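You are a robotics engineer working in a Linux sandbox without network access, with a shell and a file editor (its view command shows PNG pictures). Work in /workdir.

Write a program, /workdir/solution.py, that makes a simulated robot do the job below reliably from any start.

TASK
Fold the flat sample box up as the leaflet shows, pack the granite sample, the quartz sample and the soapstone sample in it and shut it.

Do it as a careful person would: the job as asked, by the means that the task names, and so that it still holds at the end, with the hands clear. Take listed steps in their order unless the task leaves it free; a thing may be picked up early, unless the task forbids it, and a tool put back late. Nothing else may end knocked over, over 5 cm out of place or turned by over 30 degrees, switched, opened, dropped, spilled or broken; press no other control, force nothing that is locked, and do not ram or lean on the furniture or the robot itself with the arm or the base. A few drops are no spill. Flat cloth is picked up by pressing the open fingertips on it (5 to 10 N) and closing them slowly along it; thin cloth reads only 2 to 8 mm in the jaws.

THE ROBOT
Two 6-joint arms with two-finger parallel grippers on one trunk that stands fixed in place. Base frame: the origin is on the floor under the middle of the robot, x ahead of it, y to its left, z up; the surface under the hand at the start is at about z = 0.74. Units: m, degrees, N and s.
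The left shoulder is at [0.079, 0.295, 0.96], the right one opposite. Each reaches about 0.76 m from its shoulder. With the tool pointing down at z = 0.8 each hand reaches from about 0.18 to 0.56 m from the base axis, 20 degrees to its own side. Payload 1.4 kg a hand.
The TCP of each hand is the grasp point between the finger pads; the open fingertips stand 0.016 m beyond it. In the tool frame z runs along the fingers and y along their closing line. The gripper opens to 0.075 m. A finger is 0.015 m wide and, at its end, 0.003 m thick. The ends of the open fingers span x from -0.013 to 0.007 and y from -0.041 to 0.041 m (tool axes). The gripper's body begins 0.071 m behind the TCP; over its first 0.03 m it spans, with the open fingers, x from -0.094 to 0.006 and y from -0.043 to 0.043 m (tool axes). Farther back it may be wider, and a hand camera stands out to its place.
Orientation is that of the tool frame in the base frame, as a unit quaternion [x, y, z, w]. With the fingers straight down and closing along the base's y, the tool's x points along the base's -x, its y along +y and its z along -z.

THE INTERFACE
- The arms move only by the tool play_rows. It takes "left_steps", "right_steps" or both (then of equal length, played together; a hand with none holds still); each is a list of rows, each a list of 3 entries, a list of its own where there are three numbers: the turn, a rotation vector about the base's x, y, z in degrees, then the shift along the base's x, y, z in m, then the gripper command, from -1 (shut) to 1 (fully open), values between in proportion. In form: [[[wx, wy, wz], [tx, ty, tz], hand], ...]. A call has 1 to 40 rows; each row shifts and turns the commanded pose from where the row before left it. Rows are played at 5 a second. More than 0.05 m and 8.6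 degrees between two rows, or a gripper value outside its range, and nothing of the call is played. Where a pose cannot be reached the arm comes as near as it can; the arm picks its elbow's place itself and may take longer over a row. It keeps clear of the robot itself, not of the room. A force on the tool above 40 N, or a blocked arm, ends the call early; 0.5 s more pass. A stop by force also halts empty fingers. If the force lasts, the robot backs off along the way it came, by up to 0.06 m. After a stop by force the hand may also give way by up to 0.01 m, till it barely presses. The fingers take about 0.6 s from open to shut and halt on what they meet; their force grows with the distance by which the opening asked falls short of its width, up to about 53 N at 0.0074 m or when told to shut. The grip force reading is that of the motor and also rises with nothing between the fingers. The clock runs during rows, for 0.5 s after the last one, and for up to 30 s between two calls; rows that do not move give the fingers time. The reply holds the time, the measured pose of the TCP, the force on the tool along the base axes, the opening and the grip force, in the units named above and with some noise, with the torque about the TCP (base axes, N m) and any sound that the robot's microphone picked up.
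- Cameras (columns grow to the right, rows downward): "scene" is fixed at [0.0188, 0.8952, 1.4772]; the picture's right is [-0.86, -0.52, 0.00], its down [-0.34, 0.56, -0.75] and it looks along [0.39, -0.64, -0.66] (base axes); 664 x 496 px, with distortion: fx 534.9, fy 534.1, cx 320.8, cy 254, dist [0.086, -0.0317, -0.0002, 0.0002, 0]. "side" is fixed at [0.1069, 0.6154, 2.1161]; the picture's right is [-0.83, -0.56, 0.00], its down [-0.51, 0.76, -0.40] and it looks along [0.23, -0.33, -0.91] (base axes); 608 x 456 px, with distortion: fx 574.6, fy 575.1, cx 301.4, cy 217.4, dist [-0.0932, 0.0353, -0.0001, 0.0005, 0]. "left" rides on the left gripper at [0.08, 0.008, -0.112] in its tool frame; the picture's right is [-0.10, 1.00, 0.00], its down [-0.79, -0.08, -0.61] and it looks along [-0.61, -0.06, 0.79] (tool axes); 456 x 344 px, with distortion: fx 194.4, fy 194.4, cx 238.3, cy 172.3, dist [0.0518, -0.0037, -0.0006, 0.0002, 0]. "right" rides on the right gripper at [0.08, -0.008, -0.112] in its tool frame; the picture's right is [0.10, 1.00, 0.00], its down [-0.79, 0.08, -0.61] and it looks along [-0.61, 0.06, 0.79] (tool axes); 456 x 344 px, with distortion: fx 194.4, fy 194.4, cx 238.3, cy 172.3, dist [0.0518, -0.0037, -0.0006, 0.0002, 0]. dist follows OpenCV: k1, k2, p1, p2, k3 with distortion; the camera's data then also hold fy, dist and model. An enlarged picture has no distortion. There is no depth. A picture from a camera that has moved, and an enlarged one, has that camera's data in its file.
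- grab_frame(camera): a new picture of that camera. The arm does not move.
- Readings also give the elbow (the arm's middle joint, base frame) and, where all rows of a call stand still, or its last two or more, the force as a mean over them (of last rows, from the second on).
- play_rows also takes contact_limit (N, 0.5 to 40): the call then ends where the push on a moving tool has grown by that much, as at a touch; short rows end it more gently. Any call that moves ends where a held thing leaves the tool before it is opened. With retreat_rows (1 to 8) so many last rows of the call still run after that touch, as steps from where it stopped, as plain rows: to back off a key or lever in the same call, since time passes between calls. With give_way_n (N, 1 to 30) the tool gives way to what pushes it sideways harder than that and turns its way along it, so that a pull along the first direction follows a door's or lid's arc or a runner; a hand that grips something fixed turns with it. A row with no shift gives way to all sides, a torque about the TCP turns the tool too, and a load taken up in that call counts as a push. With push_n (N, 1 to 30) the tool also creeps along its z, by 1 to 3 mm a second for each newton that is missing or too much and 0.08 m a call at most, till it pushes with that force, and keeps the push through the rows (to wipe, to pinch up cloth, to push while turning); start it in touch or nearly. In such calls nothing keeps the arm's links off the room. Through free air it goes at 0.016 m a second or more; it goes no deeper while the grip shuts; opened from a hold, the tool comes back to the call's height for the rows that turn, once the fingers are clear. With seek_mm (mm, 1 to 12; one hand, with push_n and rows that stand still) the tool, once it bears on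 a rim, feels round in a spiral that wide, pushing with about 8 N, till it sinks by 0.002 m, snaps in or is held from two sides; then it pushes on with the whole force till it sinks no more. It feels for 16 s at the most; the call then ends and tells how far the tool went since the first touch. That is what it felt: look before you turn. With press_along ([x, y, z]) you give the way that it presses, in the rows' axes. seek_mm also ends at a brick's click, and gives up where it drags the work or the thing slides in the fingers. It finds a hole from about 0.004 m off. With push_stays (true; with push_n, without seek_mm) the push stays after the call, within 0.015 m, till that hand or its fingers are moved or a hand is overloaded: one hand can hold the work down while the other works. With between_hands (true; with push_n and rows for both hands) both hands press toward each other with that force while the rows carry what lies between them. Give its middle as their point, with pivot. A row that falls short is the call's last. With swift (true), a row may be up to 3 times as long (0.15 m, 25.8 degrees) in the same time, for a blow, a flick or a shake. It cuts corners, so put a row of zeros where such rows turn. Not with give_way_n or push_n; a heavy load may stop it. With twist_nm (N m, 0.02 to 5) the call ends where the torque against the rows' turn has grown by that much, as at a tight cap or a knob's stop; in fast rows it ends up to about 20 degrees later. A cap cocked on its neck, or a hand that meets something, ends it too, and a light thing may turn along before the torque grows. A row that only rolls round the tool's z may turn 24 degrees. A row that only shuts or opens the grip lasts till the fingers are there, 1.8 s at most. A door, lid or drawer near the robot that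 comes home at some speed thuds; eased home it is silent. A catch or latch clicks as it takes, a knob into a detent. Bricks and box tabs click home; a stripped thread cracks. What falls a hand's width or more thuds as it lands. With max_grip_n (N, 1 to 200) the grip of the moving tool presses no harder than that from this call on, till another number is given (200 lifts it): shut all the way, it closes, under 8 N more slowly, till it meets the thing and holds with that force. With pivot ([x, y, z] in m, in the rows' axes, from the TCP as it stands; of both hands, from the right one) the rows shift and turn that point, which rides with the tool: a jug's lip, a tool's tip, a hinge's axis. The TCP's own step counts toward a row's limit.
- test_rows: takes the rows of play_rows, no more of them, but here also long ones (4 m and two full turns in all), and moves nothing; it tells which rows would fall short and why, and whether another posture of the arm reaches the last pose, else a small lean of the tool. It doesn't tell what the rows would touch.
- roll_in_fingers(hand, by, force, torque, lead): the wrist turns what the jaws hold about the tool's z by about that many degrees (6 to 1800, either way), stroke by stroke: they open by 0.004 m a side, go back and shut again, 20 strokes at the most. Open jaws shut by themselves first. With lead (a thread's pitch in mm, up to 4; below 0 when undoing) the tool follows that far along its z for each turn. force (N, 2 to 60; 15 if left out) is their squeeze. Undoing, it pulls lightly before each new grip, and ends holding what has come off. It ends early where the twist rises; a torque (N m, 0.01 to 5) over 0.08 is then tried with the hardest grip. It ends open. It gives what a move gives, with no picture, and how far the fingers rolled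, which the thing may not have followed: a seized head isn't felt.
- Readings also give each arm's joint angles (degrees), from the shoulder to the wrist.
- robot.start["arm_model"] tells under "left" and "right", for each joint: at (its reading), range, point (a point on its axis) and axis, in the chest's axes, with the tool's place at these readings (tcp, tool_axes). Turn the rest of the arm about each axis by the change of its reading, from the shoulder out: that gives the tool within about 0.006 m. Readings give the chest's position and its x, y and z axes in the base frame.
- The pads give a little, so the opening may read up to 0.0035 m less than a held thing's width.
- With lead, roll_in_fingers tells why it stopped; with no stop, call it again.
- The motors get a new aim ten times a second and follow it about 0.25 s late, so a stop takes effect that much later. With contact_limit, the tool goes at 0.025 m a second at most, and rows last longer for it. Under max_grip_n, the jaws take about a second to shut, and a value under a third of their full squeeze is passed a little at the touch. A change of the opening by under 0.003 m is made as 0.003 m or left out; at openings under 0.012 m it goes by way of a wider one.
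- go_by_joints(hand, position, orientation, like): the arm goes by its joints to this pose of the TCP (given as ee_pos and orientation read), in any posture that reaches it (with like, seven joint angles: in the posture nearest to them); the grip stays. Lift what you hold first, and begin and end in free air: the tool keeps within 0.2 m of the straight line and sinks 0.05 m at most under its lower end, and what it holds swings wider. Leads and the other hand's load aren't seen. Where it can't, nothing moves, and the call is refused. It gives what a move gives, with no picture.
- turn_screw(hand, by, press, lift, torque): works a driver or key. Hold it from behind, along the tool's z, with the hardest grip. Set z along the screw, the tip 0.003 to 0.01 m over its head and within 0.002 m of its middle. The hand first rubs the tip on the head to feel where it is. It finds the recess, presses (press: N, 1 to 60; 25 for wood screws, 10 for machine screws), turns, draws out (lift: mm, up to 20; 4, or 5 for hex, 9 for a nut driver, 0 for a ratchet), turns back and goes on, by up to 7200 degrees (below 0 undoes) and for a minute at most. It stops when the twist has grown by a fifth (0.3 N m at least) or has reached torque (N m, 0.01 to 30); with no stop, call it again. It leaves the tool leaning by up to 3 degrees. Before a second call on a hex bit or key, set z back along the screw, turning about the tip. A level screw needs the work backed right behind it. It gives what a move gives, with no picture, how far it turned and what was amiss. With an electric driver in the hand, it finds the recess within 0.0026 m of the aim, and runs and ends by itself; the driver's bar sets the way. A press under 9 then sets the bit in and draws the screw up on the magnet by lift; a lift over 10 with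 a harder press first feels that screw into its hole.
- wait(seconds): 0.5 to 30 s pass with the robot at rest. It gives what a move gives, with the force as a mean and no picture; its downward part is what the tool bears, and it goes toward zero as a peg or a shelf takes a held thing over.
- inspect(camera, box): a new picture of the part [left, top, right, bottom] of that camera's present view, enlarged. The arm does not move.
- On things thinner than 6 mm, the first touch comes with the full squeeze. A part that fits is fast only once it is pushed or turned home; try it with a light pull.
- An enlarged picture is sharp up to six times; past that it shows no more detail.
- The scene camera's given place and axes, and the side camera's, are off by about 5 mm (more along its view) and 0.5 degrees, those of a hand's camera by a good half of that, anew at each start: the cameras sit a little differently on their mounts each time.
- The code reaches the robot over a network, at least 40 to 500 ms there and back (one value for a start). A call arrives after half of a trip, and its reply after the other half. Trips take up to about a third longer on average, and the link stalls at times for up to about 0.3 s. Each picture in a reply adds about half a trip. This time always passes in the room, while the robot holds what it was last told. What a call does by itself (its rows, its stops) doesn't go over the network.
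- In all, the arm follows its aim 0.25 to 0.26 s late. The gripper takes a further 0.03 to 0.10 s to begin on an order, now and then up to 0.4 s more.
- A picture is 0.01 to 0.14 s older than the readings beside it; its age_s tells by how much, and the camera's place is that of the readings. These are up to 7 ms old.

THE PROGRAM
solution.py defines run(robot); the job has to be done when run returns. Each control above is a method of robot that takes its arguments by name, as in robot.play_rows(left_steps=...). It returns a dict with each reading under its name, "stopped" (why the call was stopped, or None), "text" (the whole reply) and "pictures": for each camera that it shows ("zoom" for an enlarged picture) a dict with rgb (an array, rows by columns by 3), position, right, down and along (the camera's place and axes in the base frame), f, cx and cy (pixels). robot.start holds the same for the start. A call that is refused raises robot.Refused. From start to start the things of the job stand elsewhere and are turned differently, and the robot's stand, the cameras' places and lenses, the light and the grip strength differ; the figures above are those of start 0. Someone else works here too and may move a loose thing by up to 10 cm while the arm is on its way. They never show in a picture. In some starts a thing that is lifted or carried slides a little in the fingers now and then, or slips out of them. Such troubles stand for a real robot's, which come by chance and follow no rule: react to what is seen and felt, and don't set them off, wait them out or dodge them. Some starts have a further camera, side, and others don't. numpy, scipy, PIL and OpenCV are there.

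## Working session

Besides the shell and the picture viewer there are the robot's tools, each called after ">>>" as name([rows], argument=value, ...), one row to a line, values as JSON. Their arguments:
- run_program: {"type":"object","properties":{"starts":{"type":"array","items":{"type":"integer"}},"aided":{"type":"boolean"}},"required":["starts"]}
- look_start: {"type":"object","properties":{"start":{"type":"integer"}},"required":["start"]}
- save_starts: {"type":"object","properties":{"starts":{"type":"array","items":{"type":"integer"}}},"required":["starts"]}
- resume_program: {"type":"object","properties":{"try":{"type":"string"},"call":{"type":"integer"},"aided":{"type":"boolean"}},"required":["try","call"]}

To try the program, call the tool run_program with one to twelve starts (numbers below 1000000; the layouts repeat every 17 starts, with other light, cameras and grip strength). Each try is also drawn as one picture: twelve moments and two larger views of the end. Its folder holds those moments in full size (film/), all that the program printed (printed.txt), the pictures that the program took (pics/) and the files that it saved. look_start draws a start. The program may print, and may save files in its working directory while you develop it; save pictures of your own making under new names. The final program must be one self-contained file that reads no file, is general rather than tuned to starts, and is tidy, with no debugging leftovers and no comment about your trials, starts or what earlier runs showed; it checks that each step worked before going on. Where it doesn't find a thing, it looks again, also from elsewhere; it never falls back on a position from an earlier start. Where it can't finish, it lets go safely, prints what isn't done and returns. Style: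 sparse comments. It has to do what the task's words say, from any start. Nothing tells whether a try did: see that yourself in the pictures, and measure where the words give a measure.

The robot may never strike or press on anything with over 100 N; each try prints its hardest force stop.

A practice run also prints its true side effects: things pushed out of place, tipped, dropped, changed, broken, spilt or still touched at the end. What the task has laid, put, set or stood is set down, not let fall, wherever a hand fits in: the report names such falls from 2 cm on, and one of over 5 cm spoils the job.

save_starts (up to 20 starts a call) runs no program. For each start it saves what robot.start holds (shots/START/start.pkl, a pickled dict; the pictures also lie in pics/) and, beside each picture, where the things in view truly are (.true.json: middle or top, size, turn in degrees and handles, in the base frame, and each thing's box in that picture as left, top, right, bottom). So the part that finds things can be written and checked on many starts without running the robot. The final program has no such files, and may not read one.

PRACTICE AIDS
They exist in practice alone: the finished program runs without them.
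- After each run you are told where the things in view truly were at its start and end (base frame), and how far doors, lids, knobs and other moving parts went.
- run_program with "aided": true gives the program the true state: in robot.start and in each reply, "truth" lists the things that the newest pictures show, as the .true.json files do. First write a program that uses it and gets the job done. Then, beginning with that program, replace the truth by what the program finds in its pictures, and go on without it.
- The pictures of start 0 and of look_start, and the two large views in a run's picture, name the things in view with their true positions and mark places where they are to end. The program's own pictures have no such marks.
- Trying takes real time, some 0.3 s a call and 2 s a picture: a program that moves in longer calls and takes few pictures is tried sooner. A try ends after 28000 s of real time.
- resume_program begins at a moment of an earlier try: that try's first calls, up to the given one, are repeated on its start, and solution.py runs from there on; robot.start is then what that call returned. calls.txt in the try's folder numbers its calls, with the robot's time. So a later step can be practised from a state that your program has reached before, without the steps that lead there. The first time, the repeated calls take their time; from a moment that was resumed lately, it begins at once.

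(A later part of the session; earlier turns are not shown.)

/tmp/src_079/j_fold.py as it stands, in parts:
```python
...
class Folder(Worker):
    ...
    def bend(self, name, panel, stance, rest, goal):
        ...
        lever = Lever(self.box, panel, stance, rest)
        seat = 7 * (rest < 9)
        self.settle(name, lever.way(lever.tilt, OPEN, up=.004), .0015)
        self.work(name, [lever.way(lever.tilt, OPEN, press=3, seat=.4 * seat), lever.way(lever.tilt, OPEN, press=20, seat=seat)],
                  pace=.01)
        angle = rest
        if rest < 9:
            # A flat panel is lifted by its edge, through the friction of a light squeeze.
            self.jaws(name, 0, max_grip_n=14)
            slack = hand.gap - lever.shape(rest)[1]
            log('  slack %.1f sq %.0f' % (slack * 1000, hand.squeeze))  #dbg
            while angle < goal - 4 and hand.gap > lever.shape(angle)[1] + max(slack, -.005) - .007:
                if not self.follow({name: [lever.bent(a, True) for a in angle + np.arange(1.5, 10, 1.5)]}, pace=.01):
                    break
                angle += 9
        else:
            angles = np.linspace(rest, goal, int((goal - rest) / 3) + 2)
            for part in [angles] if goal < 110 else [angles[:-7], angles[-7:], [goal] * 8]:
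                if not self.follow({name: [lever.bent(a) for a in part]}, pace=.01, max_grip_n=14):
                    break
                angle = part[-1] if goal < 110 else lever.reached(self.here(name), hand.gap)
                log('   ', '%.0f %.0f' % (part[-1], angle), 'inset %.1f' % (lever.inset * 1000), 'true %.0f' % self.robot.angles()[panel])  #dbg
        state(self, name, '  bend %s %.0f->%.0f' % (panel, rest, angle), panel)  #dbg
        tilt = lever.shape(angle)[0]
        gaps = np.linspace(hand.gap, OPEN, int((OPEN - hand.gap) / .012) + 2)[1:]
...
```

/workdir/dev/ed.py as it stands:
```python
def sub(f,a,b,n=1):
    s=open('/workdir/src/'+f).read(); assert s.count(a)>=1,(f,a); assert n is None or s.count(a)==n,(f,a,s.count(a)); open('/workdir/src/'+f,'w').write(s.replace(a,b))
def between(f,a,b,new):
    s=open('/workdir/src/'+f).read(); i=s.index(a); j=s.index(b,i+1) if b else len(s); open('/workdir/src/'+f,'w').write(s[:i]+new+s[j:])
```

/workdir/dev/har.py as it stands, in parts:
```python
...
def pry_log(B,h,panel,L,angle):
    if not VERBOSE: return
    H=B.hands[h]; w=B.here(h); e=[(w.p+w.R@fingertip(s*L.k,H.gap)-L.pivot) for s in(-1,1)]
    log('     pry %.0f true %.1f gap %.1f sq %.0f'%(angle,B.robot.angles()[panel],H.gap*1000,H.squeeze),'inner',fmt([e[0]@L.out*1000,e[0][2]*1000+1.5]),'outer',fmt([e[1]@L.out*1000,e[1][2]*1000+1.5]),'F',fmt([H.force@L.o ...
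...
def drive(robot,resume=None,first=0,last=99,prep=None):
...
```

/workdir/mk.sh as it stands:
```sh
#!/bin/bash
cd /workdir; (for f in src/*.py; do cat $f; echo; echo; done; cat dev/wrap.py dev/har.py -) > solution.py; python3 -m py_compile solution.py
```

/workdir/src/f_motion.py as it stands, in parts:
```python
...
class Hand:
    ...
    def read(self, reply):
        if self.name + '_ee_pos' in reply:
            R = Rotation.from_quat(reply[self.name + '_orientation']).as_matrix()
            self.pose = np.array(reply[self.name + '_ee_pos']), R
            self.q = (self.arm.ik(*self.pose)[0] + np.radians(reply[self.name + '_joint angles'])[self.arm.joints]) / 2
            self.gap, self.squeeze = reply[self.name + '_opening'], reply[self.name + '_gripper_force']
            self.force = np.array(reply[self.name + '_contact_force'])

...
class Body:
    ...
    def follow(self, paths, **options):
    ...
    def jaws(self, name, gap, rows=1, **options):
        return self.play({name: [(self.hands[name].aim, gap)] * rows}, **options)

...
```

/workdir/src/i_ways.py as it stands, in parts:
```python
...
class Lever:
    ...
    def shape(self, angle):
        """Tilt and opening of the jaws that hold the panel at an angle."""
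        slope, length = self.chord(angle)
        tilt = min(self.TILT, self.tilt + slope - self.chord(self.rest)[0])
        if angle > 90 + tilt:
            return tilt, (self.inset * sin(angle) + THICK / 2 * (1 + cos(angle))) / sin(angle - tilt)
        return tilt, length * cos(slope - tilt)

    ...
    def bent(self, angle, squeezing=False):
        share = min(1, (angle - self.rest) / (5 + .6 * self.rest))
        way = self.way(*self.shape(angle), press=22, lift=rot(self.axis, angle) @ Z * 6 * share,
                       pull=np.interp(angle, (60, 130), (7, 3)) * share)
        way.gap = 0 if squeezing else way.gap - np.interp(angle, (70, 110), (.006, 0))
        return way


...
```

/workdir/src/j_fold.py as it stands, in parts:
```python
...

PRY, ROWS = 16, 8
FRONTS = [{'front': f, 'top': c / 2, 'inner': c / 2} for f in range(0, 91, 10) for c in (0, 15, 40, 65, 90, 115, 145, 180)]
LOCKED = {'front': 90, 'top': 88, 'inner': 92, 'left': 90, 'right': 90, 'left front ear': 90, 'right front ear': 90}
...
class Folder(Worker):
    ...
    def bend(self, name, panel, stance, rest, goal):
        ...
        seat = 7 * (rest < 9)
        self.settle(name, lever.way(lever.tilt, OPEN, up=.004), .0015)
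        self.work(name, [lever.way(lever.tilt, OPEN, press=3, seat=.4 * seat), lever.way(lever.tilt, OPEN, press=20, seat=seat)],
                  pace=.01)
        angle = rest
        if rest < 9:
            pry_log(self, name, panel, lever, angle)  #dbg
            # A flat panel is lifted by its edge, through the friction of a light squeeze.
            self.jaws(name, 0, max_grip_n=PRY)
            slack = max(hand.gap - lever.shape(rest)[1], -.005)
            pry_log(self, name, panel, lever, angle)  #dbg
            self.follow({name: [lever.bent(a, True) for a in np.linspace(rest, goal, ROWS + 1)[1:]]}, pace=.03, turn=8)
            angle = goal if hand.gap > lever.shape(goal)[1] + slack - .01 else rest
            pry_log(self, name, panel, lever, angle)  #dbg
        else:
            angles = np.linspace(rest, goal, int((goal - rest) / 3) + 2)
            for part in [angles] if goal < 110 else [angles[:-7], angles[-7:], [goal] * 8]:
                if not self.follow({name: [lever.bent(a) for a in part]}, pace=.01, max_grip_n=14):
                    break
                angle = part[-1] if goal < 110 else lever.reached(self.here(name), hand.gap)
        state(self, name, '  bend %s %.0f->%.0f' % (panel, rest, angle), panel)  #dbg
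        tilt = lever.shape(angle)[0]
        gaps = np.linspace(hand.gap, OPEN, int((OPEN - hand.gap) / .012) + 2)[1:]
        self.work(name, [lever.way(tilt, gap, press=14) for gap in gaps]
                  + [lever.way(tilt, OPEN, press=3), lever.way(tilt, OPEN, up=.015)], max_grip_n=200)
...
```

```bash
cd /workdir && cat src/i_ways.py src/k_job.py
```

```text
# ---------------------------------------------------------------- finger paths, in the box's frame

EARS = [name for name in NAMES if 'ear' in name]
PROP, PROPPED = .04, .0955
SPRING = (13, 170), (0, 97)     # bend given, angle kept


class Lever:
    """One finger pins the parent panel while the other takes the free edge round the crease."""
    TILT = 35

    def __init__(self, box, name, stance, rest):
        along, self.skew, self.k = stance
        self.pivot, self.axis, self.out = box.hinge(name)
        self.depth, self.rest = .0428 if name in SIDE else .034, rest
        self.inset = min(self.depth + .003, OPEN - .006 - self.depth * cos(max(rest - 6, 0)))
        self.pin = self.pivot + self.axis * along - self.out * self.inset + Z * THICK / 2
        self.tilt = max(self.chord(rest)[0] - 21, -2.3)

    def reach(self):
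        """The farthest bend. The hand turns with the edge, which slides on the pad only once it stands steep to it."""
        angle = next((a for a in range(60, 120) if self.shape(a)[0] >= self.TILT), 120)
        return 170 if angle - self.TILT >= 61 else angle

    def reached(self, way, gap):
        """The bend that an opening tells of, allowing for the pinning finger having crept."""
        self.inset = max((self.pivot - way.p - way.R @ fingertip(-self.k, gap)) @ self.out, .02)
        return min(range(60, 176), key=lambda angle: abs(self.shape(angle)[1] - gap))

    def chord(self, angle):
        """Slope and length of the line from the pinning finger to the free edge."""
        x = self.inset + self.depth * cos(angle) + THICK / 2 * sin(angle)
        z = self.depth * sin(angle) - THICK / 2 * (1 + cos(angle))
        return np.degrees(np.arctan2(z, x)), np.hypot(x, z)

    def shape(self, angle):
        """Tilt and opening of the jaws that hold the panel at an angle."""
        slope, length = self.chord(angle)
        tilt = min(self.TILT, self.tilt + slope - self.chord(self.rest)[0])
        if angle > 90 + tilt:
            return tilt, (self.inset * sin(angle) + THICK / 2 * (1 + cos(angle))) / sin(angle - tilt)
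        return tilt, length * cos(slope - tilt)

    def way(self, tilt, gap, up=0., press=0., seat=0., lift=0 * Z, pull=0.):
        R = rot(self.axis, tilt) @ rot(self.out, self.skew) @ frame(-Z, self.k * self.out)
        x = .007 * np.sign(-R[2, 0]) * min(1, abs(self.skew) / 3)
        inner, outer = fingertip(-self.k, gap, x), fingertip(self.k, gap, x)
        return Way(R, self.pin + Z * (up + .003 * max(sin(tilt), 0)), at=inner, gap=gap,
                   pushes=[(inner, -Z * press - lift), (outer, lift - Z * seat - self.out * pull)])

    def bent(self, angle, squeezing=False):
        share = min(1, (angle - self.rest) / (5 + .6 * self.rest))
        way = self.way(*self.shape(angle), press=22, lift=rot(self.axis, angle) @ Z * 6 * share,
                       pull=np.interp(angle, (60, 130), (7, 3)) * share)
        way.gap = 0 if squeezing else way.gap - np.interp(angle, (70, 110), (.006, 0))
        return way


def pinch_way(box, name, u, v, heading, k, gap):
    """The jaws on both faces of a panel, pointing along it."""
    R = box.Rs[PANEL[name]]
    return Way(frame(R @ [cos(heading), sin(heading), 0], k * R[:, 2]), box.on(name, u, v), gap=gap)


def wall_way(box, stance, gap):
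    wall, v, skew, k = stance
    return pinch_way(box, wall, SIDE[wall] * .134, v, 90 + SIDE[wall] * 90 + skew, k, gap)


def ear_ways(box, name, lean, angles):
    """One finger takes an ear round and squeezes it against its wall, which the other backs."""
    wall = name.split()[0]
    inward, out = -SIDE[wall] * box.u, box.v * (-1 if 'front' in name else 1)
    k = -np.sign(frame(-Z, inward)[:, 0] @ out)
    R = rot(box.u, lean) @ frame(-Z, k * inward)
    root = box.folded({wall: 86}).on(wall, SIDE[wall] * .125, .0786 * (out @ box.v))
    ways = []
    for a in angles:
        across = .036 * sin(a) + .002 * (a > 90)
        gap = max(0, across + np.interp(a, (120, 155), (.01, .002)))
        push = (inward * cos(a) - out * sin(a)) * np.interp(a, (0, 60, 120, 150), (0, 1.3, 1.3, 0))
        ways.append(Way(R, root + inward * across + out * .036 * cos(a), at=[0, k * gap / 2, .004], gap=gap,
                        pushes=[(fingertip(k, gap), push)]))
    return ways


def front_axes(box, stance, tilt):
    skew, k = stance
    return rot(box.u, tilt) @ rot(box.v, skew) @ frame(-Z, k * box.v)


def front_way(box, stance, v, z, tilt, gap, inward=0., up=0., ask=None):
    """The outer fingertip at a place (mm) before the front wall."""
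    at = fingertip(-stance[1], gap / 1000)
    return Way(front_axes(box, stance, tilt), box.at(0, v / 1000, z / 1000), at=at,
               gap=(gap if ask is None else ask) / 1000, pushes=[(at, box.v * inward + Z * up)])


def prop_way(box, stance, u=PROPPED, press=20):
    """One finger pins the floor; the other, outside a side wall, has its pad at u and holds that wall upright."""
    wall, v, lean, k = stance
    R = rot(box.v, -2 * SIDE[wall]) @ rot(box.u, -lean) @ frame(-Z, k * SIDE[wall] * box.u)
    gap = u - PROP
    at = fingertip(-k, gap, foremost(R, -Z)[0])
    return Way(R, box.at(SIDE[wall] * PROP, v, THICK), at=at, gap=gap, pushes=[(at, -Z * press)])


LIFT = [(-179, .6, 12, 55, 0, -6), (-173, .6, 12, 55, 6, -6), (-173, 1, 12, 55, 5, 0), (-172, 8, 14, 55, 5, .6),
        (-169, 20, 18, 55, 4.8, .6), (-160, 38, 22, 55, 4.5, .3), (-146, 55, 24, 55, 4, .3), (-131, 66, 24, 55, 3.5, .5)]
LEAVE = [(-150, 62, 24, 55, 1, 0), (-165, 70, 24, 55, 0, 0), (-200, 75, 24, 55, 0, 0)]

# Angles of front, top and inner wall; tilt; pushes across and along the inner wall; play of the jaws; backing push.
ROLL = np.array([(10, 1, 1, 35, 0, 0, -9, 0), (41, 3, 3, 35, 1.8, .5, -9, 0), (62, 6, 5, 22, 2.4, .5, -9, 0),
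                 (87, 7, 6, 7, 2.8, .5, -9, 0), (90, 16, 12, 6, 6, .8, -9, 0), (90, 34, 12, 8, 6.2, 1, 0, 0),
                 (90, 56, 12, 12, 6, .5, 8, 0), (90, 78, 13, 14, 7, -.5, 8, 0), (90, 86, 26, 10, 9, 0, 3, 1.5),
                 (90, 88, 48, 5, 8, 0, 0, 5), (90, 90, 68, 3, 8, 0, -1, 9), (90, 90, 90, 3, 9, 0, -2, 10)])


def roll_way(box, stance, front, top, inner, tilt, across, along, play, backing):
    """The inner finger takes the inner wall up and over, the outer one backs the front wall."""
    k, shaped = stance[1], box.folded({'front': front, 'top': top, 'inner': inner})
    _, d, n = shaped.Rs[PANEL['inner']].T
    p = shaped.on('inner', 0, -.1628, -THICK / 2 - .0102 * max(0, sin(min(98 - tilt - front - top - inner, 90))))
    apex = shaped.on('front', 0, -.1253, -THICK / 2)
    back = np.interp(top + inner, (80, 100), (.003, 0))
    gap = np.clip(((p - apex) @ box.v - back + play / 1000) / cos(tilt), 0, OPEN)
    at = fingertip(k, gap + 2 * back)
    return Way(front_axes(box, stance, tilt), p, at=at, gap=gap,
               pushes=[(at, n * across + d * along), (fingertip(-k, gap) - Z * max(0, (apex - p)[2]), box.v * backing)])


def roll_keys(front, curl):
    """The rolling motion, taken up where the front wall and the curl of its two creases now stand."""
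    totals = ROLL[:, :3].sum(1)
    keys = []
    for total in np.arange(front + curl, 274, 4.5):
        key = np.array([np.interp(total, totals, column) for column in ROLL.T])
        if key[1] + key[2] < curl:
            key[:3] = total - curl, curl / 2, curl / 2
        key[4:6] *= min(1, (total - front - curl) / 14)
        keys.append(key)
    return keys


def horn_way(box, lean, press=0., inward=0., up=0.):
    """Both fingertips on top of the front wall; their flat side guides the flap in."""
    at = np.array([-.007, 0, TIP])
    return Way(rot(box.u, lean) @ frame(-Z, box.u), box.at(0, -.0785, .0468 + up), at=at, gap=.04,
               pushes=[(at, -Z * press), (X * .007, box.v * inward)])


def stone_way(stone, stance, gap, up=0., press=0.):
    k, tilt = stance
    y = k * np.array([cos(stone.yaw), sin(stone.yaw), 0])
    R = rot(y, tilt) @ frame(-Z, y)
    return Way(R, stone.p + Z * (.004 + up), at=foremost(R, -Z) * (X + Z), gap=gap, pushes=[(0 * Z, -Z * press)])


def swing_way(box, stance, angle, gap, pull=0.):
    """The flap pinched, with the lid swung up about the foot of the back wall."""
    u, skew, k = stance
    flap = box.angle['flap'] + np.interp(angle, (0, 40, 100), (8, 4, -14))
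    way = pinch_way(box.folded({'back': angle * .93, 'lid': angle * .07, 'flap': flap}), 'flap', u, .306, skew - 90, k, gap)
    r = unit(way.p - box.at(u, .0815))
    return way.pushing(0 * Z, (np.cross(box.u, r) * 1.3 + r) * pull * min(1, angle / 12))


SWEEP = [(185, 85, 0, 0), (150, 85, -.3, .2), (115, 84, -1.6, 0), (84, 82, -3, 0), (53, 80, -4, -1.5), (20, 79, -3, -2),
         (-10, 79, -2, -1.5)]


def sweep_way(box, stance, v, z, back, up, tilt=60):
    """The shut fingers at a place (mm) on the back of the lid."""
    u, heading, k = stance
    d = rot(Z, heading) @ -box.v
    R = frame(d * sin(tilt) - Z * cos(tilt), np.cross(Z, d)) @ rot(Z, 90 * k)
    at = foremost(R, np.cross(box.u, box.R @ [0, v - 81.5, z - 30]) * .003) * (Y + Z)
    return Way(R, box.at(u, v / 1000, z / 1000), at=at, gap=0, pushes=[(at, box.R @ [0, back, up])])
# ---------------------------------------------------------------- the job

LOOKOUTS = (('right', 5, NEAR), ('left', 30, NEAR), ('left', 25, FAR), ('left', -5, FAR), ('left', -30, FAR),
            ('left', -25, NEAR), ('left', -60, NEAR), ('right', 25, FAR), ('right', 50, NEAR))
LID_FOLDS = {'left wing': (86, 95), 'right wing': (86, 95), 'flap': (46, 55)}     # least angle, angle aimed at
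ANYWHERE = grid(np.arange(.2, .65, .025), np.arange(-.15, .5, .025), [TABLE]), np.arange(-180, 180, 8)
BENCH = .383, .318, -178
BERTHS = .055, -.055, 0
CARRY = TABLE + .043


class Job(Folder):

    def __init__(self, robot):
        super().__init__(robot)
        for name in SIDE:
            self.world.fit_mount(self.view(name, robot.start['pictures'][name]), self.hands[name].gap)
        self.room, self.stones, self.tours = None, {}, 0

    def tour(self):
        """Pictures of the whole table from both hands and the fixed cameras, a little differently each time."""
        views, offset = [], (0, 9, -9)[self.tours % 3]
        self.tours += 1
        for name, turn, pitch in (*LOOKOUTS, ('right', PARKING['right'] - offset, NEAR)):
            hand, start = self.hands[name], self.hands[name].posture
            way = np.radians([turn + offset, *pitch, 90, 0]) - start
            steps = np.linspace(0, 1, int(abs(way).max() / .08) + 2)[1:]
            if not self.play({name: [(hand.command(start + way * t), OPEN) for t in steps]}, pace=.045, turn=8):
                raise Trouble('the %s hand was stopped on its way' % name)
            if len(views) < len(LOOKOUTS):
                views.append(self.picture(name))
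        return views + self.pictures(self.fixed, grid((.2, .8), (-.4, .7), [TABLE]))

    def locate(self, views, centres, yaws):
        """Find the box anew among the given places and turns."""
        p, yaw = find_card(views, self.box, centres, yaws)
        poses = [(p, yaw)] + [(p + .135 * rot(Z, yaw) @ Y, yaw + 180)] * (len(yaws) > 30)
        trials = [self.world.trial(views, self.shapes, self.world.near(views, *pose)) for pose in poses]
        log('locate', ['%.2f' % t[0] for t in trials])  #dbg
        if not (self.world.accept(views, max(trials, key=lambda trial: trial[0])) and self.world.update(views)):
            raise Trouble('the box is not to be found')

    def survey(self):
        first = [] if self.tours else [self.view(name, picture) for name, picture in self.robot.start['pictures'].items()]
        views = first + self.tour()
        for name in {view.name for view in views}:
            own = [view for view in views if view.name == name]
            colour = table_colour(own)
            if colour is None:
                views = [view for view in views if view.name != name]
            else:
                self.tables[name] = colour
                for view in own:
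                    view.table = colour
        self.locate(views, *ANYWHERE)
        self.room = Room(views, self.box)
        self.find_samples(views)

    def find_samples(self, views):
        places = grid(np.arange(.2, .72, .006), np.arange(-.42, .56, .006), [TABLE + .008])
        found = [s for s in find_stones(views, places[self.room.distance(places, True) > .01], range(0, 180, 10)) if s.score > .47]
        found = [refine_stone(views, stone, .008) or stone for stone in found[:4]]
        unlike = {(name, stone): stone.unlike(name, views) for name in TINTS for stone in found}
        picks = itertools.permutations(found + [None] * (len(TINTS) - len(found)), len(TINTS))
        best = min(picks, key=lambda pick: sum(unlike.get(pair, 0) for pair in zip(TINTS, pick)))
        self.stones = {name: stone for name, stone in zip(TINTS, best) if stone}
        log_stones(self, found)  #dbg

    def recover(self):
        """After a setback: find the box again, and what now stands around it."""
        if self.room is None:
            return
        box, steps = self.box, np.arange(-.13, .131, .02)
        for name in NAMES[1:]:
            self.world.loosen(5 + PANEL[name], np.radians(3))
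        for name in SIDE:
            self.park(name)
        views = self.tour()
        try:
            self.locate(views, box.p + grid(steps, steps, [0]), box.yaw + np.arange(-48, 49, 8))
        except Trouble:
            self.locate(views, *ANYWHERE)
        self.room = Room(views, self.box)
        self.find_samples(views)

    # ------------------------------------------------------------ bringing the blank to where both hands can work

    def crowding(self, box, poses, margin=.03):
        """How closely things, or the table's near edge, press on the card at each pose (x, y, yaw)."""
        Q = (box.rim()[RIM_HINGE == 0][::2] - box.p) @ box.R
        c, s = cos(poses[:, 2:]), sin(poses[:, 2:])
        P = np.stack([poses[:, :1] + c * Q[:, 0] - s * Q[:, 1], poses[:, 1:2] + s * Q[:, 0] + c * Q[:, 1],
                      TABLE + Q[:, 2] + 0 * c], -1)
        return (np.maximum(1 - self.room.distance(P) / margin, 0) ** 3 + np.clip(.15 - P[..., 0], 0, .05)).sum(1)

    def choose_bench(self, room_for, slack):
        """A pose with the lid toward the right hand that gives room for a fold; None if the present one will do."""
        box = self.box
        poses = np.vstack([np.r_[box.p[:2], box.yaw % 360 - 360],
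                           grid(np.arange(.335, .42, .012), np.arange(.27, .39, .012), np.arange(-188, -166, 4))])
        costs = self.crowding(box, poses, .02) / 3 + (((poses - BENCH) / (.08, .1, 30)) ** 2).sum(1)
        if costs[0] < .6 and room_for(box) > .5:
            return None
        costs[0] -= slack
        best = -9, 0
        for i in np.argsort(costs)[:90]:
            if .65 - costs[i] > best[0]:
                best = max(best, (min(room_for(box.placed(poses[i], poses[i, 2])), .65) - costs[i], i))
        log('bench', fmt(poses[best[1]], 3), '%.2f cost %.2f' % (best[0] + costs[best[1]], costs[best[1]]), 'stay' * (not best[1]))  #dbg
        return poses[best[1]] if best[1] else None

    def route(self, box, goal):
        """Poses that slide the box to the goal, keeping it off the other things."""
        step = np.array([.02, .02, 5])
        low = np.array([-5, -20, -36])
        shape = np.array([16, 26, 72])
        cells = grid(*[range(n) for n in shape]).astype(int)
        poses = goal + (cells + low) * step
        toll = 1 + 3 * self.crowding(box, poses) + 300 * np.maximum(.31 - poses[:, 0], 0)
        links = []
        for move in grid(*[(-1, 0, 1)] * 3).astype(int)[14:]:
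            ends = (cells + move) % (99, 99, shape[2])
            a = np.flatnonzero((ends < shape).all(1))
            b = np.ravel_multi_index(ends[a].T, shape)
            links.append((norm(move * (1, 1, .8)) * (toll[a] + toll[b]), a, b))
        cost, a, b = (np.concatenate(column) for column in zip(*links))
        before = csgraph.dijkstra(csr_matrix((cost, (a, b)), shape=(len(cells),) * 2), False,
                                  np.ravel_multi_index(-low, shape), True)[1]
        here = np.r_[box.p[:2], box.yaw]
        path, i = [here], norm(wrap(poses - here) / step).argmin()
        while before[i] >= 0:
            i = before[i]
            path.append(path[-1] + wrap(poses[i] - path[-1]))
        path = np.array(path + [path[-1] + wrap(goal - path[-1])] * (len(path) == 1))
        path[1:-1] = (path[:-2] + path[1:-1] + path[2:]) / 3
        return path

    def plan_drag(self, boxes):
        """The grip on a standing side wall that takes the box farthest along its route."""
        best = 0, None, None, 0
        walls = [wall for wall in SIDE if boxes[0].angle[wall] > 65]
        for name, stance in itertools.product(SIDE, itertools.product(walls, (0, .035, -.035), (0, 18, -18), (1, -1))):
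            other, count, least = self.parked(OTHER[name]), 0, 1
            for box in boxes:
                worth = self.rate(name, [wall_way(box, stance, .02)], [box], other, .25)
                if worth <= .25:
                    break
                count, least = count + 1, min(least, worth)
            value = count + 2 * least - abs(stance[1]) * 30 - abs(stance[2]) / 15 + 3 * (count == len(boxes))
            if count > 1 and value > best[0]:
                best = value, name, stance, count
        return best[1:]

    def place_box(self, room_for):
        for leg in range(10):
            box, bench = self.box, self.choose_bench(room_for, .15 + .1 * leg)
            if bench is None:
                return
            boxes = [box.placed(pose, pose[2]) for pose in self.route(box, bench)]
            name, stance, count = self.plan_drag(boxes)
            log('drag', name, stance, count, len(boxes), fmt(wrap(np.r_[box.p[:2], box.yaw] - bench), 3))  #dbg
            if name is None:
                return
            self.drag(name, stance, boxes[:count])

    def drag(self, name, stance, boxes):
        self.park(OTHER[name])
        self.travel(name, wall_way(self.box, stance, .035).moved(Z * .05))
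        self.look(name, loose=2)
        self.glide(name, wall_way(self.box, stance, .035))
        self.jaws(name, 0, max_grip_n=35)
        if not .0005 < self.hands[name].gap < .006:
            raise Trouble('the wall is not in the fingers')
        self.follow({name: [wall_way(box, stance, 0) for box in boxes[1:] + boxes[-1:]]}, pace=.015, turn=4)
        self.jaws(name, .035, max_grip_n=200)
        asked, here = wall_way(boxes[-1], stance, 0), self.here(name)
        turn = np.degrees(rlog(here.R @ asked.R.T)[2])
        self.world.put(here.p + rot(Z, turn) @ (boxes[-1].p - asked.p), boxes[-1].yaw + turn, .012, 5)
        self.withdraw(name)
        self.look(name, 'scene', 'side')

    def raise_sides(self):
        for name in sorted(SIDE, key=lambda name: -self.plan_crease(self.box, name)[0]):
            if max(self.box.angle[wall] for wall in SIDE) > 65 and self.plan_crease(self.box, name)[0] < .7:
                self.place_box(lambda box: self.plan_crease(box, name)[0])
            self.crease(name, 76, 85)

    # ------------------------------------------------------------ the samples

    def berth_of(self, stone):
        """The berth in the box that a stone lies in, if any."""
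        u, v, _ = (stone.p - self.box.p) @ self.box.R
        straight = abs(wrap(stone.yaw - self.box.yaw, 180)) < 12
        return next((berth for berth in BERTHS if straight and abs(u - berth) < .013 and abs(v) < .03), None)

    def plan_carry(self, name, stone, goals):
        """The best grip and path from a stone to one of the goals, each a list of places to pass."""
        box, options = self.box, []
        for stops in goals:
            places = [np.r_[s.p[:2], s.yaw] for s in [stone, *stops]]
            path = []
            for a, b in zip(places, places[1:]):
                path += list(np.linspace(a, b, int(max(norm(b[:2] - a[:2]) / .02, abs(b[2] - a[2]) / 7)) + 2)[1:])
            path = [Stone(np.r_[x, y, CARRY], yaw) for x, y, yaw in path]
            for stance in itertools.product((1, -1), (0, 10, -10, 20, -20, 28, -28)):
                ways = [stone_way(stone, stance, .064, up) for up in (0, .06)]
                ways += [stone_way(s, stance, .045) for s in path[3::4] + stops[-1:]]
                options.append((abs(stance[1]) / 70 + len(path) / 200, name, ways, (stance, stops[-1], path)))
        return self.choose(options, [box])

    def plan_berthing(self, stone, berth):
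        box, goals = self.box, []
        u, v, _ = (stone.p - box.p) @ box.R
        gates = [(0, .008)] if abs(u) < .1 and abs(v) < .08 else [(0, .17), (0, .008)]
        turn = wrap(box.yaw - stone.yaw, 180)
        for yaw in stone.yaw + turn + np.array([0, -180 * np.sign(turn)]):
            goals.append([Stone(box.at(*gate, THICK), yaw) for gate in gates + [(berth, .008)]])
        return self.plan_carry('left', stone, goals)

    def plan_relay(self, stone, berth):
        """A carry by the right hand on to the flat lid, where the left hand can take the stone."""
        box = self.box
        turns = wrap(box.yaw - stone.yaw + np.array([0, 30, -30, 60, -60]), 180)
        spots = [Stone(box.at(0, v, THICK), stone.yaw + turn) for v in (.21, .24) for turn in turns]
        goals = [[spot] for spot in spots if self.plan_berthing(spot, berth)[0] > .3]
        return self.plan_carry('right', stone, goals)

    def sight_stone(self, name, sample, reach=.016):
        """Correct a sample's place by the hand's own camera."""
        stone = refine_stone([self.picture(name)], self.stones[sample], reach, 15)
        log_stone(self, sample, stone)  #dbg
        if stone is None or stone.score < .35:
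            raise Trouble('the %s sample is not where it was' % sample)
        self.stones[sample] = stone
        return stone

    def carry(self, sample, name, stance, goal, path):
        hand = self.hands[name]

        def keep(ways, **options):
            self.work(name, ways, **options)
            if not .035 < hand.gap < .048:
                raise Trouble('the %s sample is not in the fingers' % sample)

        self.park(OTHER[name])
        self.travel(name, stone_way(self.stones[sample], stance, .066, .065))
        stone = self.sight_stone(name, sample)
        self.settle(name, stone_way(stone, stance, .066, .035), .0015)
        stone.p[2] = TABLE
        self.glide(name, stone_way(stone, stance, .066), pace=.01)
        stone.p[2] += np.clip((self.here(name).p - stone_way(stone, stance, 0).p)[2] - .003, 0, 1)
        state(self, name, '  support %.1f' % ((stone.p[2] - TABLE) * 1000))  #dbg
        if stone.p[2] > TABLE + .02:
            raise Trouble('the fingers do not get down beside the %s sample' % sample)
        self.follow({name: [stone_way(stone, stance, .066)] * 2})
        self.jaws(name, 0)
        keep([stone_way(stone, stance, 0, up, -2.3 * min(1, up / .01)) for up in np.linspace(0, CARRY - stone.p[2], 5)[1:]])
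        keep([stone_way(s, stance, 0, 0, -2.3) for s in path])
        keep([stone_way(goal, stance, 0, up, -2.3) for up in (.03, .022, .014, .008, .004, 0)], pace=.008)
        keep([stone_way(goal, stance, 0, 0, 4)] * 2)
        state(self, name, '  down')  #dbg
        self.jaws(name, .05, rows=2)
        self.follow({name: [stone_way(goal, stance, .05)]})
        self.withdraw(name, Z * .07)
        self.stones[sample] = goal
        self.sight_stone(name, sample)

    def pack(self):
        for sample in TINTS:
            if sample not in self.stones:
                raise Trouble('the %s sample is not to be found' % sample)
            if self.berth_of(self.stones[sample]) is not None:
                continue
            taken = [self.berth_of(stone) for stone in self.stones.values()]
            berth = next(berth for berth in BERTHS if berth not in taken)
            worth, name, plan, _ = self.plan_berthing(self.stones[sample], berth)
            if worth < .3:
                value, name, relay, _ = self.plan_relay(self.stones[sample], berth)
                log('relay', sample, '%.2f %.2f' % (worth, value), relay and relay[0])  #dbg
                if value > worth:
                    need(value, 'take the %s sample' % sample)
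                    self.carry(sample, 'right', *relay)
                    worth, name, plan, _ = self.plan_berthing(self.stones[sample], berth)
            log('berth', sample, '%.2f' % worth, plan and plan[0])  #dbg
            need(worth, 'pack the %s sample' % sample)
            self.carry(sample, 'left', *plan)
            self.look('left', 'scene')
        if any(self.berth_of(stone) is None for stone in self.stones.values()):
            raise Trouble('a sample lies askew in the box')

    def crease_lid(self):
        for name, angles in LID_FOLDS.items():
            self.crease(name, *angles)

    def steps(self):
        """What is to be done, how, and how much room a pose of the box gives for it."""
        def shutting(box):
            horn = self.rate('left', [horn_way(box, 42, 18), horn_way(box, 4, 18)], [box.folded({'back': 48, 'lid': 0})])
            return min(self.plan_sweep(box)[0], horn)

        return [('find the blank', self.survey, None),
                ('raise the side walls', self.raise_sides, None),
                ('fold the ears in', self.fold_ears, lambda box: self.plan_ears(box, EARS)[0]),
                ('fold the front wall', self.fold_front, lambda box: self.plan_front(box)[0]),
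                ('pack the samples', self.pack, lambda box: 1),
                ("fold the lid's wings and flap", self.crease_lid,
                 lambda box: min(self.plan_crease(box, name)[0] for name in LID_FOLDS)),
                ('raise the lid', self.raise_lid, lambda box: min(self.plan_swing(box)[0], shutting(box))),
                ('shut the lid', self.shut_lid, lambda box: min(shutting(box) * 3, 1))]

    def attempt(self, step, room_for):
        for again in range(6):
            try:
                if again:
                    self.recover()
                if room_for:
                    self.place_box(room_for)
                return step()
            except (Trouble, self.robot.Refused) as trouble:
                log('TROUBLE', trouble)  #dbg
                on_trouble(self, trouble)  #dbg
                self.let_go()
                reason = trouble
        raise Trouble(reason)


def run(robot):
    job = Job(robot)
    steps = job.steps()
    for i, (_, *step) in enumerate(steps):
        try:
            job.attempt(*step)
        except Trouble as trouble:
            print('Not done: %s (%s).' % (', '.join(what for what, *_ in steps[i:]), trouble))
            return
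    print('The samples are packed and the box is shut.')
```

```bash
cd /workdir && python3 - <<'E'
exec(open('/workdir/dev/ed.py').read())
import inspect
print(open('/workdir/dev/ed.py').read())
E
cat lg; cat src/e_world.py src/e_z_room.py
```

```text
def sub(f,a,b,n=1):
    s=open('/workdir/src/'+f).read(); assert s.count(a)>=1,(f,a); assert n is None or s.count(a)==n,(f,a,s.count(a)); open('/workdir/src/'+f,'w').write(s.replace(a,b))
def between(f,a,b,new):
    s=open('/workdir/src/'+f).read(); i=s.index(a); j=s.index(b,i+1) if b else len(s); open('/workdir/src/'+f,'w').write(s[:i]+new+s[j:])

#!/bin/bash
# lg [run prefix glob] [width]
for d in $(ls -d /workdir/runs/${1:-$(ls /workdir/runs | tail -1 | cut -c1-3)}*); do echo "#### $(basename $d)"; sed 's/np.float64//g; s/; the commanded pose is now the measured one//; s/ (the readings are from after the stop)//; s/ {.stopped in row.*//' $d/log.txt | grep -v "play_rows   {'stops so far" | cut -c1-${2:-170}; done
# ---------------------------------------------------------------- estimation

class World:
    """Kalman estimate of the arms' and cameras' errors together with the state of the box."""
    SLOT = {'left': 0, 'right': 15, 'scene': 30, 'side': 36}
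    BOX = 42
    JITTER = np.r_[[.0008] * 3, np.radians([.2] * 3)]

    def __init__(self, arms, postures):
        self.arms = arms
        self.x = np.zeros(self.BOX + 5 + len(NAMES))
        arm = np.r_[np.radians([.7, 1, 1.3, 3, 1.8, 1.8]), [.006] * 3, [.0035] * 3, np.radians([.3] * 3)]
        fixed = np.r_[[.007] * 3, np.radians([.5] * 3)]
        root = np.diag(np.r_[arm, arm, fixed, fixed, np.full(5 + len(NAMES), 1e-4)])
        for hand, q in postures.items():
            k = self.SLOT[hand]
            p, _, P, A = arms[hand].chain(q)
            root[k + 6:k + 9, k:k + 6] = -np.cross(A, p - P).T * arm[:6]
        self.cov = root @ root.T
        self.x[self.BOX + 2] = TABLE

    @property
    def box(self):
        return Box(self.x[self.BOX:])

    def loosen(self, index, sigma, value=None):
        i = self.BOX + index
        if value is not None:
            self.x[i] = value
            self.cov[i, :] = self.cov[:, i] = 0
        self.cov[i, i] += sigma ** 2

    def disturb(self, shift=.006, yaw=3.):
        for i, sigma in ((0, shift), (1, shift), (5, np.radians(yaw))):
            self.loosen(i, sigma)

    def expect(self, name, deg, sigma):
        self.loosen(5 + PANEL[name], np.radians(sigma), np.radians(deg))

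    def put(self, p, yaw, shift=.01, turn=3.):
        for i, (value, sigma) in enumerate(zip([p[0], p[1], TABLE, 0, 0, np.radians(yaw)],
                                               [shift, shift, 1e-4, 1e-4, 1e-4, np.radians(turn)])):
            self.loosen(i, sigma, value)

    def tool(self, hand, q, x=None):
        """True pose of the tool, from joint angles that already allow for sag and play."""
        e = (self.x if x is None else x)[self.SLOT[hand]:]
        p, R = self.arms[hand].fk(q + e[:6])
        return p + e[6:9], R

    def joints(self, hand, p, R):
        e = self.x[self.SLOT[hand]:]
        q, margin = self.arms[hand].ik(p - e[6:9], R)
        return q - e[:6], min(margin, self.arms[hand].margin(q - e[:6]))

    def camera(self, view, x):
        e = x[self.SLOT[view.name]:]
        p, R = view.mount
        if view.name not in SIDE:
            return p + e[:3], rexp(e[3:6]) @ R
        tp, tR = self.tool(view.name, view.postures[view.name][0], x)
        return tp + tR @ (p + e[9:12]), tR @ rexp(e[12:15]) @ R

    def aim(self, view):
        """Give the view its estimated camera pose and mask the arms out."""
        view.p, view.R = self.camera(view, self.x)
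        for hand, (q, opening) in view.postures.items():
            p, R = self.tool(hand, q)
            own = hand == view.name
            view.cover([b @ R.T + p for b in hand_blocks(opening)[:7 if own else 9]], .003 if own else .008)
            if not own:
                view.cover(self.arms[hand].link_blocks(q), .012)
        return view

    def sensitivity(self, view):
        G = np.zeros((6, len(self.x)))
        p, R = self.camera(view, self.x)
        k = self.SLOT[view.name]
        for i in range(k, k + (15 if view.name in SIDE else 6)):
            x = self.x.copy()
            x[i] += 1e-5
            p1, R1 = self.camera(view, x)
            G[:, i] = np.r_[p1 - p, rlog(R1 @ R.T)] / 1e-5
        return G

    def fit_mount(self, view, opening):
        """Find the hand camera on its mount from the outline of the fingers in a mean picture."""
        P, along, out = finger_outline(view.name, opening)
        k = slice(self.SLOT[view.name] + 9, self.SLOT[view.name] + 15)
        prior, e = np.linalg.inv(self.cov[k, k]), self.x[k].copy()
        for reach in (14, 10, 6, 3, 2):
            view.p, view.R = view.mount[0] + e[:3], rexp(e[3:]) @ view.mount[1]
            uv, n, gain = view.across(P, along, out)
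            s = np.arange(-reach - 1, reach + 1.1, .5)
            f = np.exp(view.sample(view.light, uv[:, None] + s[:, None] * n[:, None]))
            off, strength = peaks(f[:, 4:] - f[:, :-4], s[2:-2], np.full(len(P), 2. * reach))
            J, d = -np.c_[gain, np.cross(P - view.p, gain)], np.zeros(6)
            for scale in (reach, reach / 2, reach / 3, reach / 3):
                w = (strength > 12) / (1 + ((off - J @ d) / scale) ** 2) ** 2 / 4
                info = J.T @ (J * w[:, None])
                d = np.linalg.solve(info + prior, J.T @ (w * off) - prior @ (e - self.x[k]))
            e += d
        if w.mean() > .1:
            self.x[k], self.cov[k, k] = e, np.linalg.inv(info + prior)

    def fit(self, views, stages=(2.5, 1.6, .9, .45, .2, .05)):
        """Pull the estimate onto the card's edges in the views; tells the share of edges found."""
        n = len(self.x)
        cov = np.zeros((n + 6 * len(views),) * 2)
        cov[:n, :n] = self.cov
        cov[n:, n:] = np.diag(np.concatenate([self.JITTER ** 2 * (1 if v.name in SIDE else .01) for v in views]))
        start = np.r_[self.x, np.zeros(6 * len(views))]
        prior, y = np.linalg.inv(cov), start.copy()
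        gains = [self.sensitivity(v) for v in views]
        for stage in stages:
            box, rows = Box(y[self.BOX:n]), []
            for k, (view, G) in enumerate(zip(views, gains)):
                jitter = slice(n + 6 * k, n + 6 * k + 6)
                p, R = self.camera(view, y)
                view.p, view.R = p + y[jitter][:3], rexp(y[jitter][3:]) @ R
                edges = Edges(view, box)
                J = np.zeros((len(edges.P), len(y)))
                J[:, :n], J[:, jitter] = edges.by_camera @ G, edges.by_camera
                J[:, self.BOX:n] = edges.by_box
                reach = stage * np.sqrt(((J @ cov) * J).sum(1)) + 2.5 * edges.sigma
                rows.append((J, reach, edges.sigma, *edges.search(reach)))
            J, reach, sigma, off, found = (np.concatenate(c) for c in zip(*rows))
            d = np.zeros(len(y))
            for share in (.8, .5, .3, .2, .2):
                w = found / (1 + ((off - J @ d) / np.maximum(share * reach, 1.5 * sigma)) ** 2) ** 2
                info = J.T @ (J * (w / (4 * sigma ** 2))[:, None])
                d = np.linalg.solve(info + prior, J.T @ (w * off / (4 * sigma ** 2)) - prior @ (y - start))
            y += d
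        self.x, self.cov = y[:n], np.linalg.inv(info + prior)[:n, :n]
        self.cov = (self.cov + self.cov.T) / 2
        return (w > .4).sum() / max(len(w), 1)

    def trial(self, views, shapes, pose=None):
        """What a fit would give, begun from a pose and from the best of the shapes: share, state and covariance."""
        trials, shape = [], {}
        for _ in range(2):
            other = copy.copy(self)
            other.x, other.cov = self.x.copy(), self.cov.copy()
            if pose:
                other.put(*pose)
            for name, deg in shape.items():
                other.expect(name, deg, 5)
            trials.append((other.fit(views), other.x, other.cov))
            if shape or not shapes:
                break
            scores = rate_shapes(views, other.box, [{name: other.box.angle[name] for name in shapes[0]}] + shapes)
            self.scores = scores[0], scores[1:].max(), shapes[scores[1:].argmax()]  #dbg
            if scores.max() < scores[0] + 7:
                break
            shape = shapes[scores.argmax() - 1]
        for view in views:
            view.p, view.R = self.camera(view, self.x)
        return trials[-1]

    def near(self, views, p, yaw):
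        steps = np.arange(-.03, .031, .005)
        return find_card(views, self.box, p + grid(steps, steps, [0]), yaw + np.arange(-9, 10, 3))

    def accept(self, views, trial):
        """Take a fit over if the views bear it out."""
        self.share = trial[0]  #dbg
        if trial[0] > .3:
            self.x, self.cov = trial[1:]
            for view in views:
                view.p, view.R = self.camera(view, self.x)
        return trial[0] > .3

    def update(self, views, shapes=()):
        best = self.trial(views, shapes)
        if best[0] < .47:
            other = self.trial(views, shapes, self.near(views, self.box.p, self.box.yaw))
            best = other if other[0] > best[0] + .07 else best
        return self.accept(views, best)


class Edges:
    """The pieces of the card's rim that a view should show."""

    def __init__(self, view, box):
        R = box.Rs[RIM_PANEL]
        P, out = box.rim(), np.einsum('nij,nj->ni', R, RIM_NORMAL)
        ray = unit(P - view.p)
        face = R[:, :, 2] * -np.sign((R[:, :, 2] * ray).sum(1))[:, None]
        P = P + face * THICK / 2
        along = np.cross(out, face)
        ok = view.sees(P) & ((RIM_HINGE == 0) | (abs(box.state[5 + RIM_HINGE]) > .5)) & (abs((along * ray).sum(1)) < .95)
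        ok[ok] = box.depth(view.p, unit(P[ok] - view.p)) > norm(P[ok] - view.p) - .004
        self.view, self.index = view, np.flatnonzero(ok)
        self.P, out, face, along = P[ok], out[ok], face[ok], along[ok]
        self.uv, self.n, gain = view.across(self.P, along, out)
        self.half = view.project(self.P + along * RIM_HALF[ok, None]) - self.uv
        self.cut = np.maximum(-(gain * face).sum(1) * THICK, 0) * (RIM_HINGE[ok] == 0)
        scale = norm(gain)
        self.free = np.isinf(box.depth(view.p, view.rays(self.uv + self.n * (self.cut + .0035 * scale)[:, None])))
        self.sigma = np.hypot(.35, scale * np.where(RIM_HINGE[ok] == 0, .0005, .001))
        self.by_camera = -np.c_[gain, np.cross(self.P - view.p, gain)]
        turns = (np.cross(self.P[:, None] - box.pivots, gain[:, None]) * box.axes).sum(2) * CARRIED_BY[RIM_PANEL[ok]]
        self.by_box = np.c_[gain, np.cross(self.P - box.p, gain), turns[:, 1:]]

    def response(self, span):
        s = np.arange(-span - 1.5, span + 1.6, .5)
        uv = (self.uv[:, None, None] + s[:, None, None] * self.n[:, None, None]
              + np.linspace(-1, 1, 4)[:, None] * self.half[:, None, None])
        warmth, light = (self.view.sample(image, uv).mean(2) for image in (self.view.warmth, self.view.light))
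        clear = self.view.sample(self.view.blind, uv[:, 3:-3, 0]) == 0
        dw, dl = warmth[:, :-6] - warmth[:, 6:], light[:, :-6] - light[:, 6:]
        inner = np.where(self.cut[:, None] > 1, dl, abs(dl)) / .12
        step = np.interp(light[:, :-6] + light[:, 6:], 2 * np.log([245, 268]), (.04, .016))     # glare flattens colours
        return s[3:-3], np.where(self.free[:, None], dw / step, inner) * clear

    def search(self, reach):
        if not len(reach):
            return reach, reach
        offsets, response = self.response(np.ceil(min(reach.max(), 80)))
        off, strength = peaks(response * (abs(offsets) < reach[:, None] + 1), offsets, reach)
        return off, (strength > 1) * 1.


def rate_shapes(views, box, shapes):
    """How well each set of fold angles explains the edges and the card's colour in the views."""
    moving = CARRIED_BY[:, [PANEL[name] for name in shapes[0]]].any(1)
    boxes, scores = [box.folded(shape) for shape in shapes], np.zeros(len(shapes))
    P = np.vstack([b.faces()[moving[FACE_PANEL]] for b in boxes])
    P = P[np.unique(np.round(P / .008), axis=0, return_index=True)[1]]
    for view in views:
        card, rays = view.read(view.cardness(), P), unit(P - view.p)
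        for i, b in enumerate(boxes):
            edges = Edges(view, b)
            found = edges.search(2.5 * edges.sigma)[1][moving[RIM_PANEL[edges.index]]]
            scores[i] += (found - .4).sum() + .5 * (card * np.isfinite(b.depth(view.p, rays))).sum() * moving[RIM_PANEL].sum() / len(P)
    return scores
# ---------------------------------------------------------------- finding things

def table_colour(views):
    """The table's colour for one camera, from its wide views."""
    P = grid(np.arange(.25, .65, .01), np.arange(-.3, .7, .01), [TABLE])
    C = np.vstack([(v.read(v.colours(1.5), P) + v.table)[v.sees(P)] for v in views])
    if len(C) < 100:
        return None
    C = C[abs(C[:, 1] - np.percentile(C[:, 1], 15)) < .035]
    C = C[abs(C[:, 2] - np.median(C[:, 2])) < .03]
    return np.r_[np.percentile(C[:, 0], 65), np.median(C[:, 1:], 0)]


def find_card(views, box, centres, yaws):
    """The place and turn at which the box's panels cover the most card colour."""
    images, P = [v.cardness() for v in views], box.faces() - box.p
    scores = [sum(v.read(image, centres[:, None] + P @ rot(Z, yaw - box.yaw).T).sum(1) for v, image in zip(views, images))
              for yaw in yaws]
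    j, i = np.unravel_index(np.argmax(scores), np.shape(scores))
    return centres[i], yaws[j]


class Room:
    """What stands on the table: all space through which no camera sees the bare table or the blank."""
    CORNER, CELL, SHAPE = np.array([.25, -.32, TABLE + .005]), .01, (60, 100, 30)

    def __init__(self, views, box):
        P = self.CORNER + np.moveaxis(np.indices(self.SHAPE), 0, -1) * self.CELL
        clear = np.zeros(self.SHAPE)
        for view in views:
            bare = (off_table(view.colours(1.5)) < 1).astype(np.uint8)
            for name, outline in zip(NAMES, OUTLINE):
                corners = view.project(np.array([box.on(name, *p) for p in outline])).astype(np.int32)
                cv2.fillPoly(bare, [np.clip(corners, -9000, 9000)], 1)
            bare = cv2.morphologyEx(cv2.medianBlur(bare, 5), cv2.MORPH_CLOSE, np.ones((7, 7)))
            clear += view.read(cv2.erode(bare, np.ones((3, 3))).astype(np.float32), P)
        taken = np.cumprod(clear < [1.5] + [.5] * (self.SHAPE[2] - 1), 2) > 0
        self.footprint = ndimage.binary_opening(taken[..., 0], np.ones((3, 3)))
        # The leaflet's stand leans back, which hides the space over its foot from every camera.
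        depth = np.zeros(self.SHAPE[:2])
        for i, row in enumerate(self.footprint):
            depth[i] = (depth[i - 1] + 1) * row
        taken &= (np.arange(self.SHAPE[2]) < 3 + 1.5 * depth[..., None]) & self.footprint[..., None]
        labels = ndimage.label(self.footprint)[0]
        tall = np.isin(labels, labels[taken[..., 19]])[..., None]
        low = np.arange(self.SHAPE[2]) < 4
        self.fields = [ndimage.distance_transform_edt(~(taken & kept)) * self.CELL if (taken & kept).any()
                       else np.ones(self.SHAPE) for kept in (tall | low, tall)]

    def distance(self, P, tall=False):
        cell = (P - self.CORNER) / self.CELL
        i = np.clip(np.round(cell), 0, np.array(self.SHAPE) - 1).astype(int)
        return np.hypot(self.fields[tall][i[..., 0], i[..., 1], i[..., 2]], norm(cell - i) * self.CELL) - self.CELL / 2


STONE = np.array([.042, .1, .02])
TINTS = {'granite': (-.35, .07, -.03), 'quartz': (.3, .08, -.03), 'soapstone': (-.2, -.03, .14)}


class Stone:
    """A sample lying flat: the middle of its underside and the heading of its short side."""

    def __init__(self, p, yaw, score=1.):
        self.p, self.yaw, self.score = p, yaw, score

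    def points(self, across, along, up=(1,)):
        return self.p + (grid(across, along, up) * STONE) @ rot(Z, self.yaw).T

    def unlike(self, name, views):
        P = self.points(np.linspace(-.25, .25, 4), np.linspace(-.28, .28, 6))
        colours = np.vstack([v.read(v.colours(1), P)[v.sees(P)] for v in views])
        return norm((np.median(colours, 0) - TINTS[name]) / (.3, .15, .05))


def find_stones(views, places, yaws, slack=.005):
    """Stones among the given places and turns, best first."""
    images = [v.stoneness() for v in views]
    tops = places + Z * STONE[2]
    places = places[sum(v.read(image - .4, tops) for v, image in zip(views, images)) > 0]
    long, short = grid((-1, 1), np.linspace(-.8, .8, 6), [0]), grid(np.linspace(-.6, .6, 4), (-1, 1), [0])
    found = []
    for yaw in yaws:
        R = rot(Z, yaw)
        border = places[:, None] + np.vstack([long, short]) * STONE / 2 @ R.T + Z * STONE[2]
        out = np.vstack([long * X, short * Y]) @ R.T
        score, seen = np.zeros((2, len(places)))
        for view, image in zip(views, images):
            flank = ((view.p - places) @ out.T > 0)[..., None] * Z * STONE[2]
            inner, outer = border - out * slack, border + out * slack - flank
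            ok = view.sees(inner) & view.sees(outer)
            score += ((view.read(image, inner) - view.read(image, outer)) * ok).mean(1)
            seen += ok.mean(1)
        score /= seen + .25
        found += [Stone(places[i], yaw, score[i]) for i in np.flatnonzero(score > .25)]
    stones = []
    while found:
        best = max(found, key=lambda s: s.score)
        R = rot(Z, best.yaw)
        close = (abs((np.array([s.p for s in found]) - best.p) @ R)[:, :2] < (.036, .07)).all(1)
        near = [s for s, c in zip(found, close) if c and s.score > best.score - .025]
        found = [s for s, c in zip(found, close) if not c]
        stones.append(Stone(np.mean([s.p for s in near], 0), best.yaw + np.mean([wrap(s.yaw - best.yaw, 180) for s in near]),
                            best.score))
    return stones


def refine_stone(views, stone, reach=.012, turn=10):
    steps = np.arange(-reach, reach + .001, .002)
    places = grid(stone.p[0] + steps, stone.p[1] + steps, stone.p[2:])
    return next(iter(find_stones(views, places, stone.yaw + np.arange(-turn, turn + 1, 2.5), .003)), None)
```

```bash
cd /workdir && python3 - <<'E'
exec(open('/workdir/dev/ed.py').read())
sub('j_fold.py',"PRY, ROWS = 16, 8\n","")
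between('j_fold.py',"            self.jaws(name, 0, max_grip_n=PRY)","        else:\n            angles = np.linspace(rest, goal","""            self.jaws(name, 0, max_grip_n=14)
            slack = max(hand.gap - lever.shape(rest)[1], -.005)
            pry_log(self, name, panel, lever, angle)  #dbg
            while angle < goal - 4 and hand.gap > lever.shape(angle)[1] + slack - .007:
                if not self.follow({name: [lever.bent(a, True) for a in angle + np.arange(1.5, 10, 1.5)]}, pace=.01):
                    break
                angle += 9
                pry_log(self, name, panel, lever, angle)  #dbg
""")
E
./mk.sh <<'E'
SAVE=True
def run(robot): drive(robot)
E
rm -rf /tmp/src_084; cp -r src /tmp/src_084
```

```text
(no output)
```

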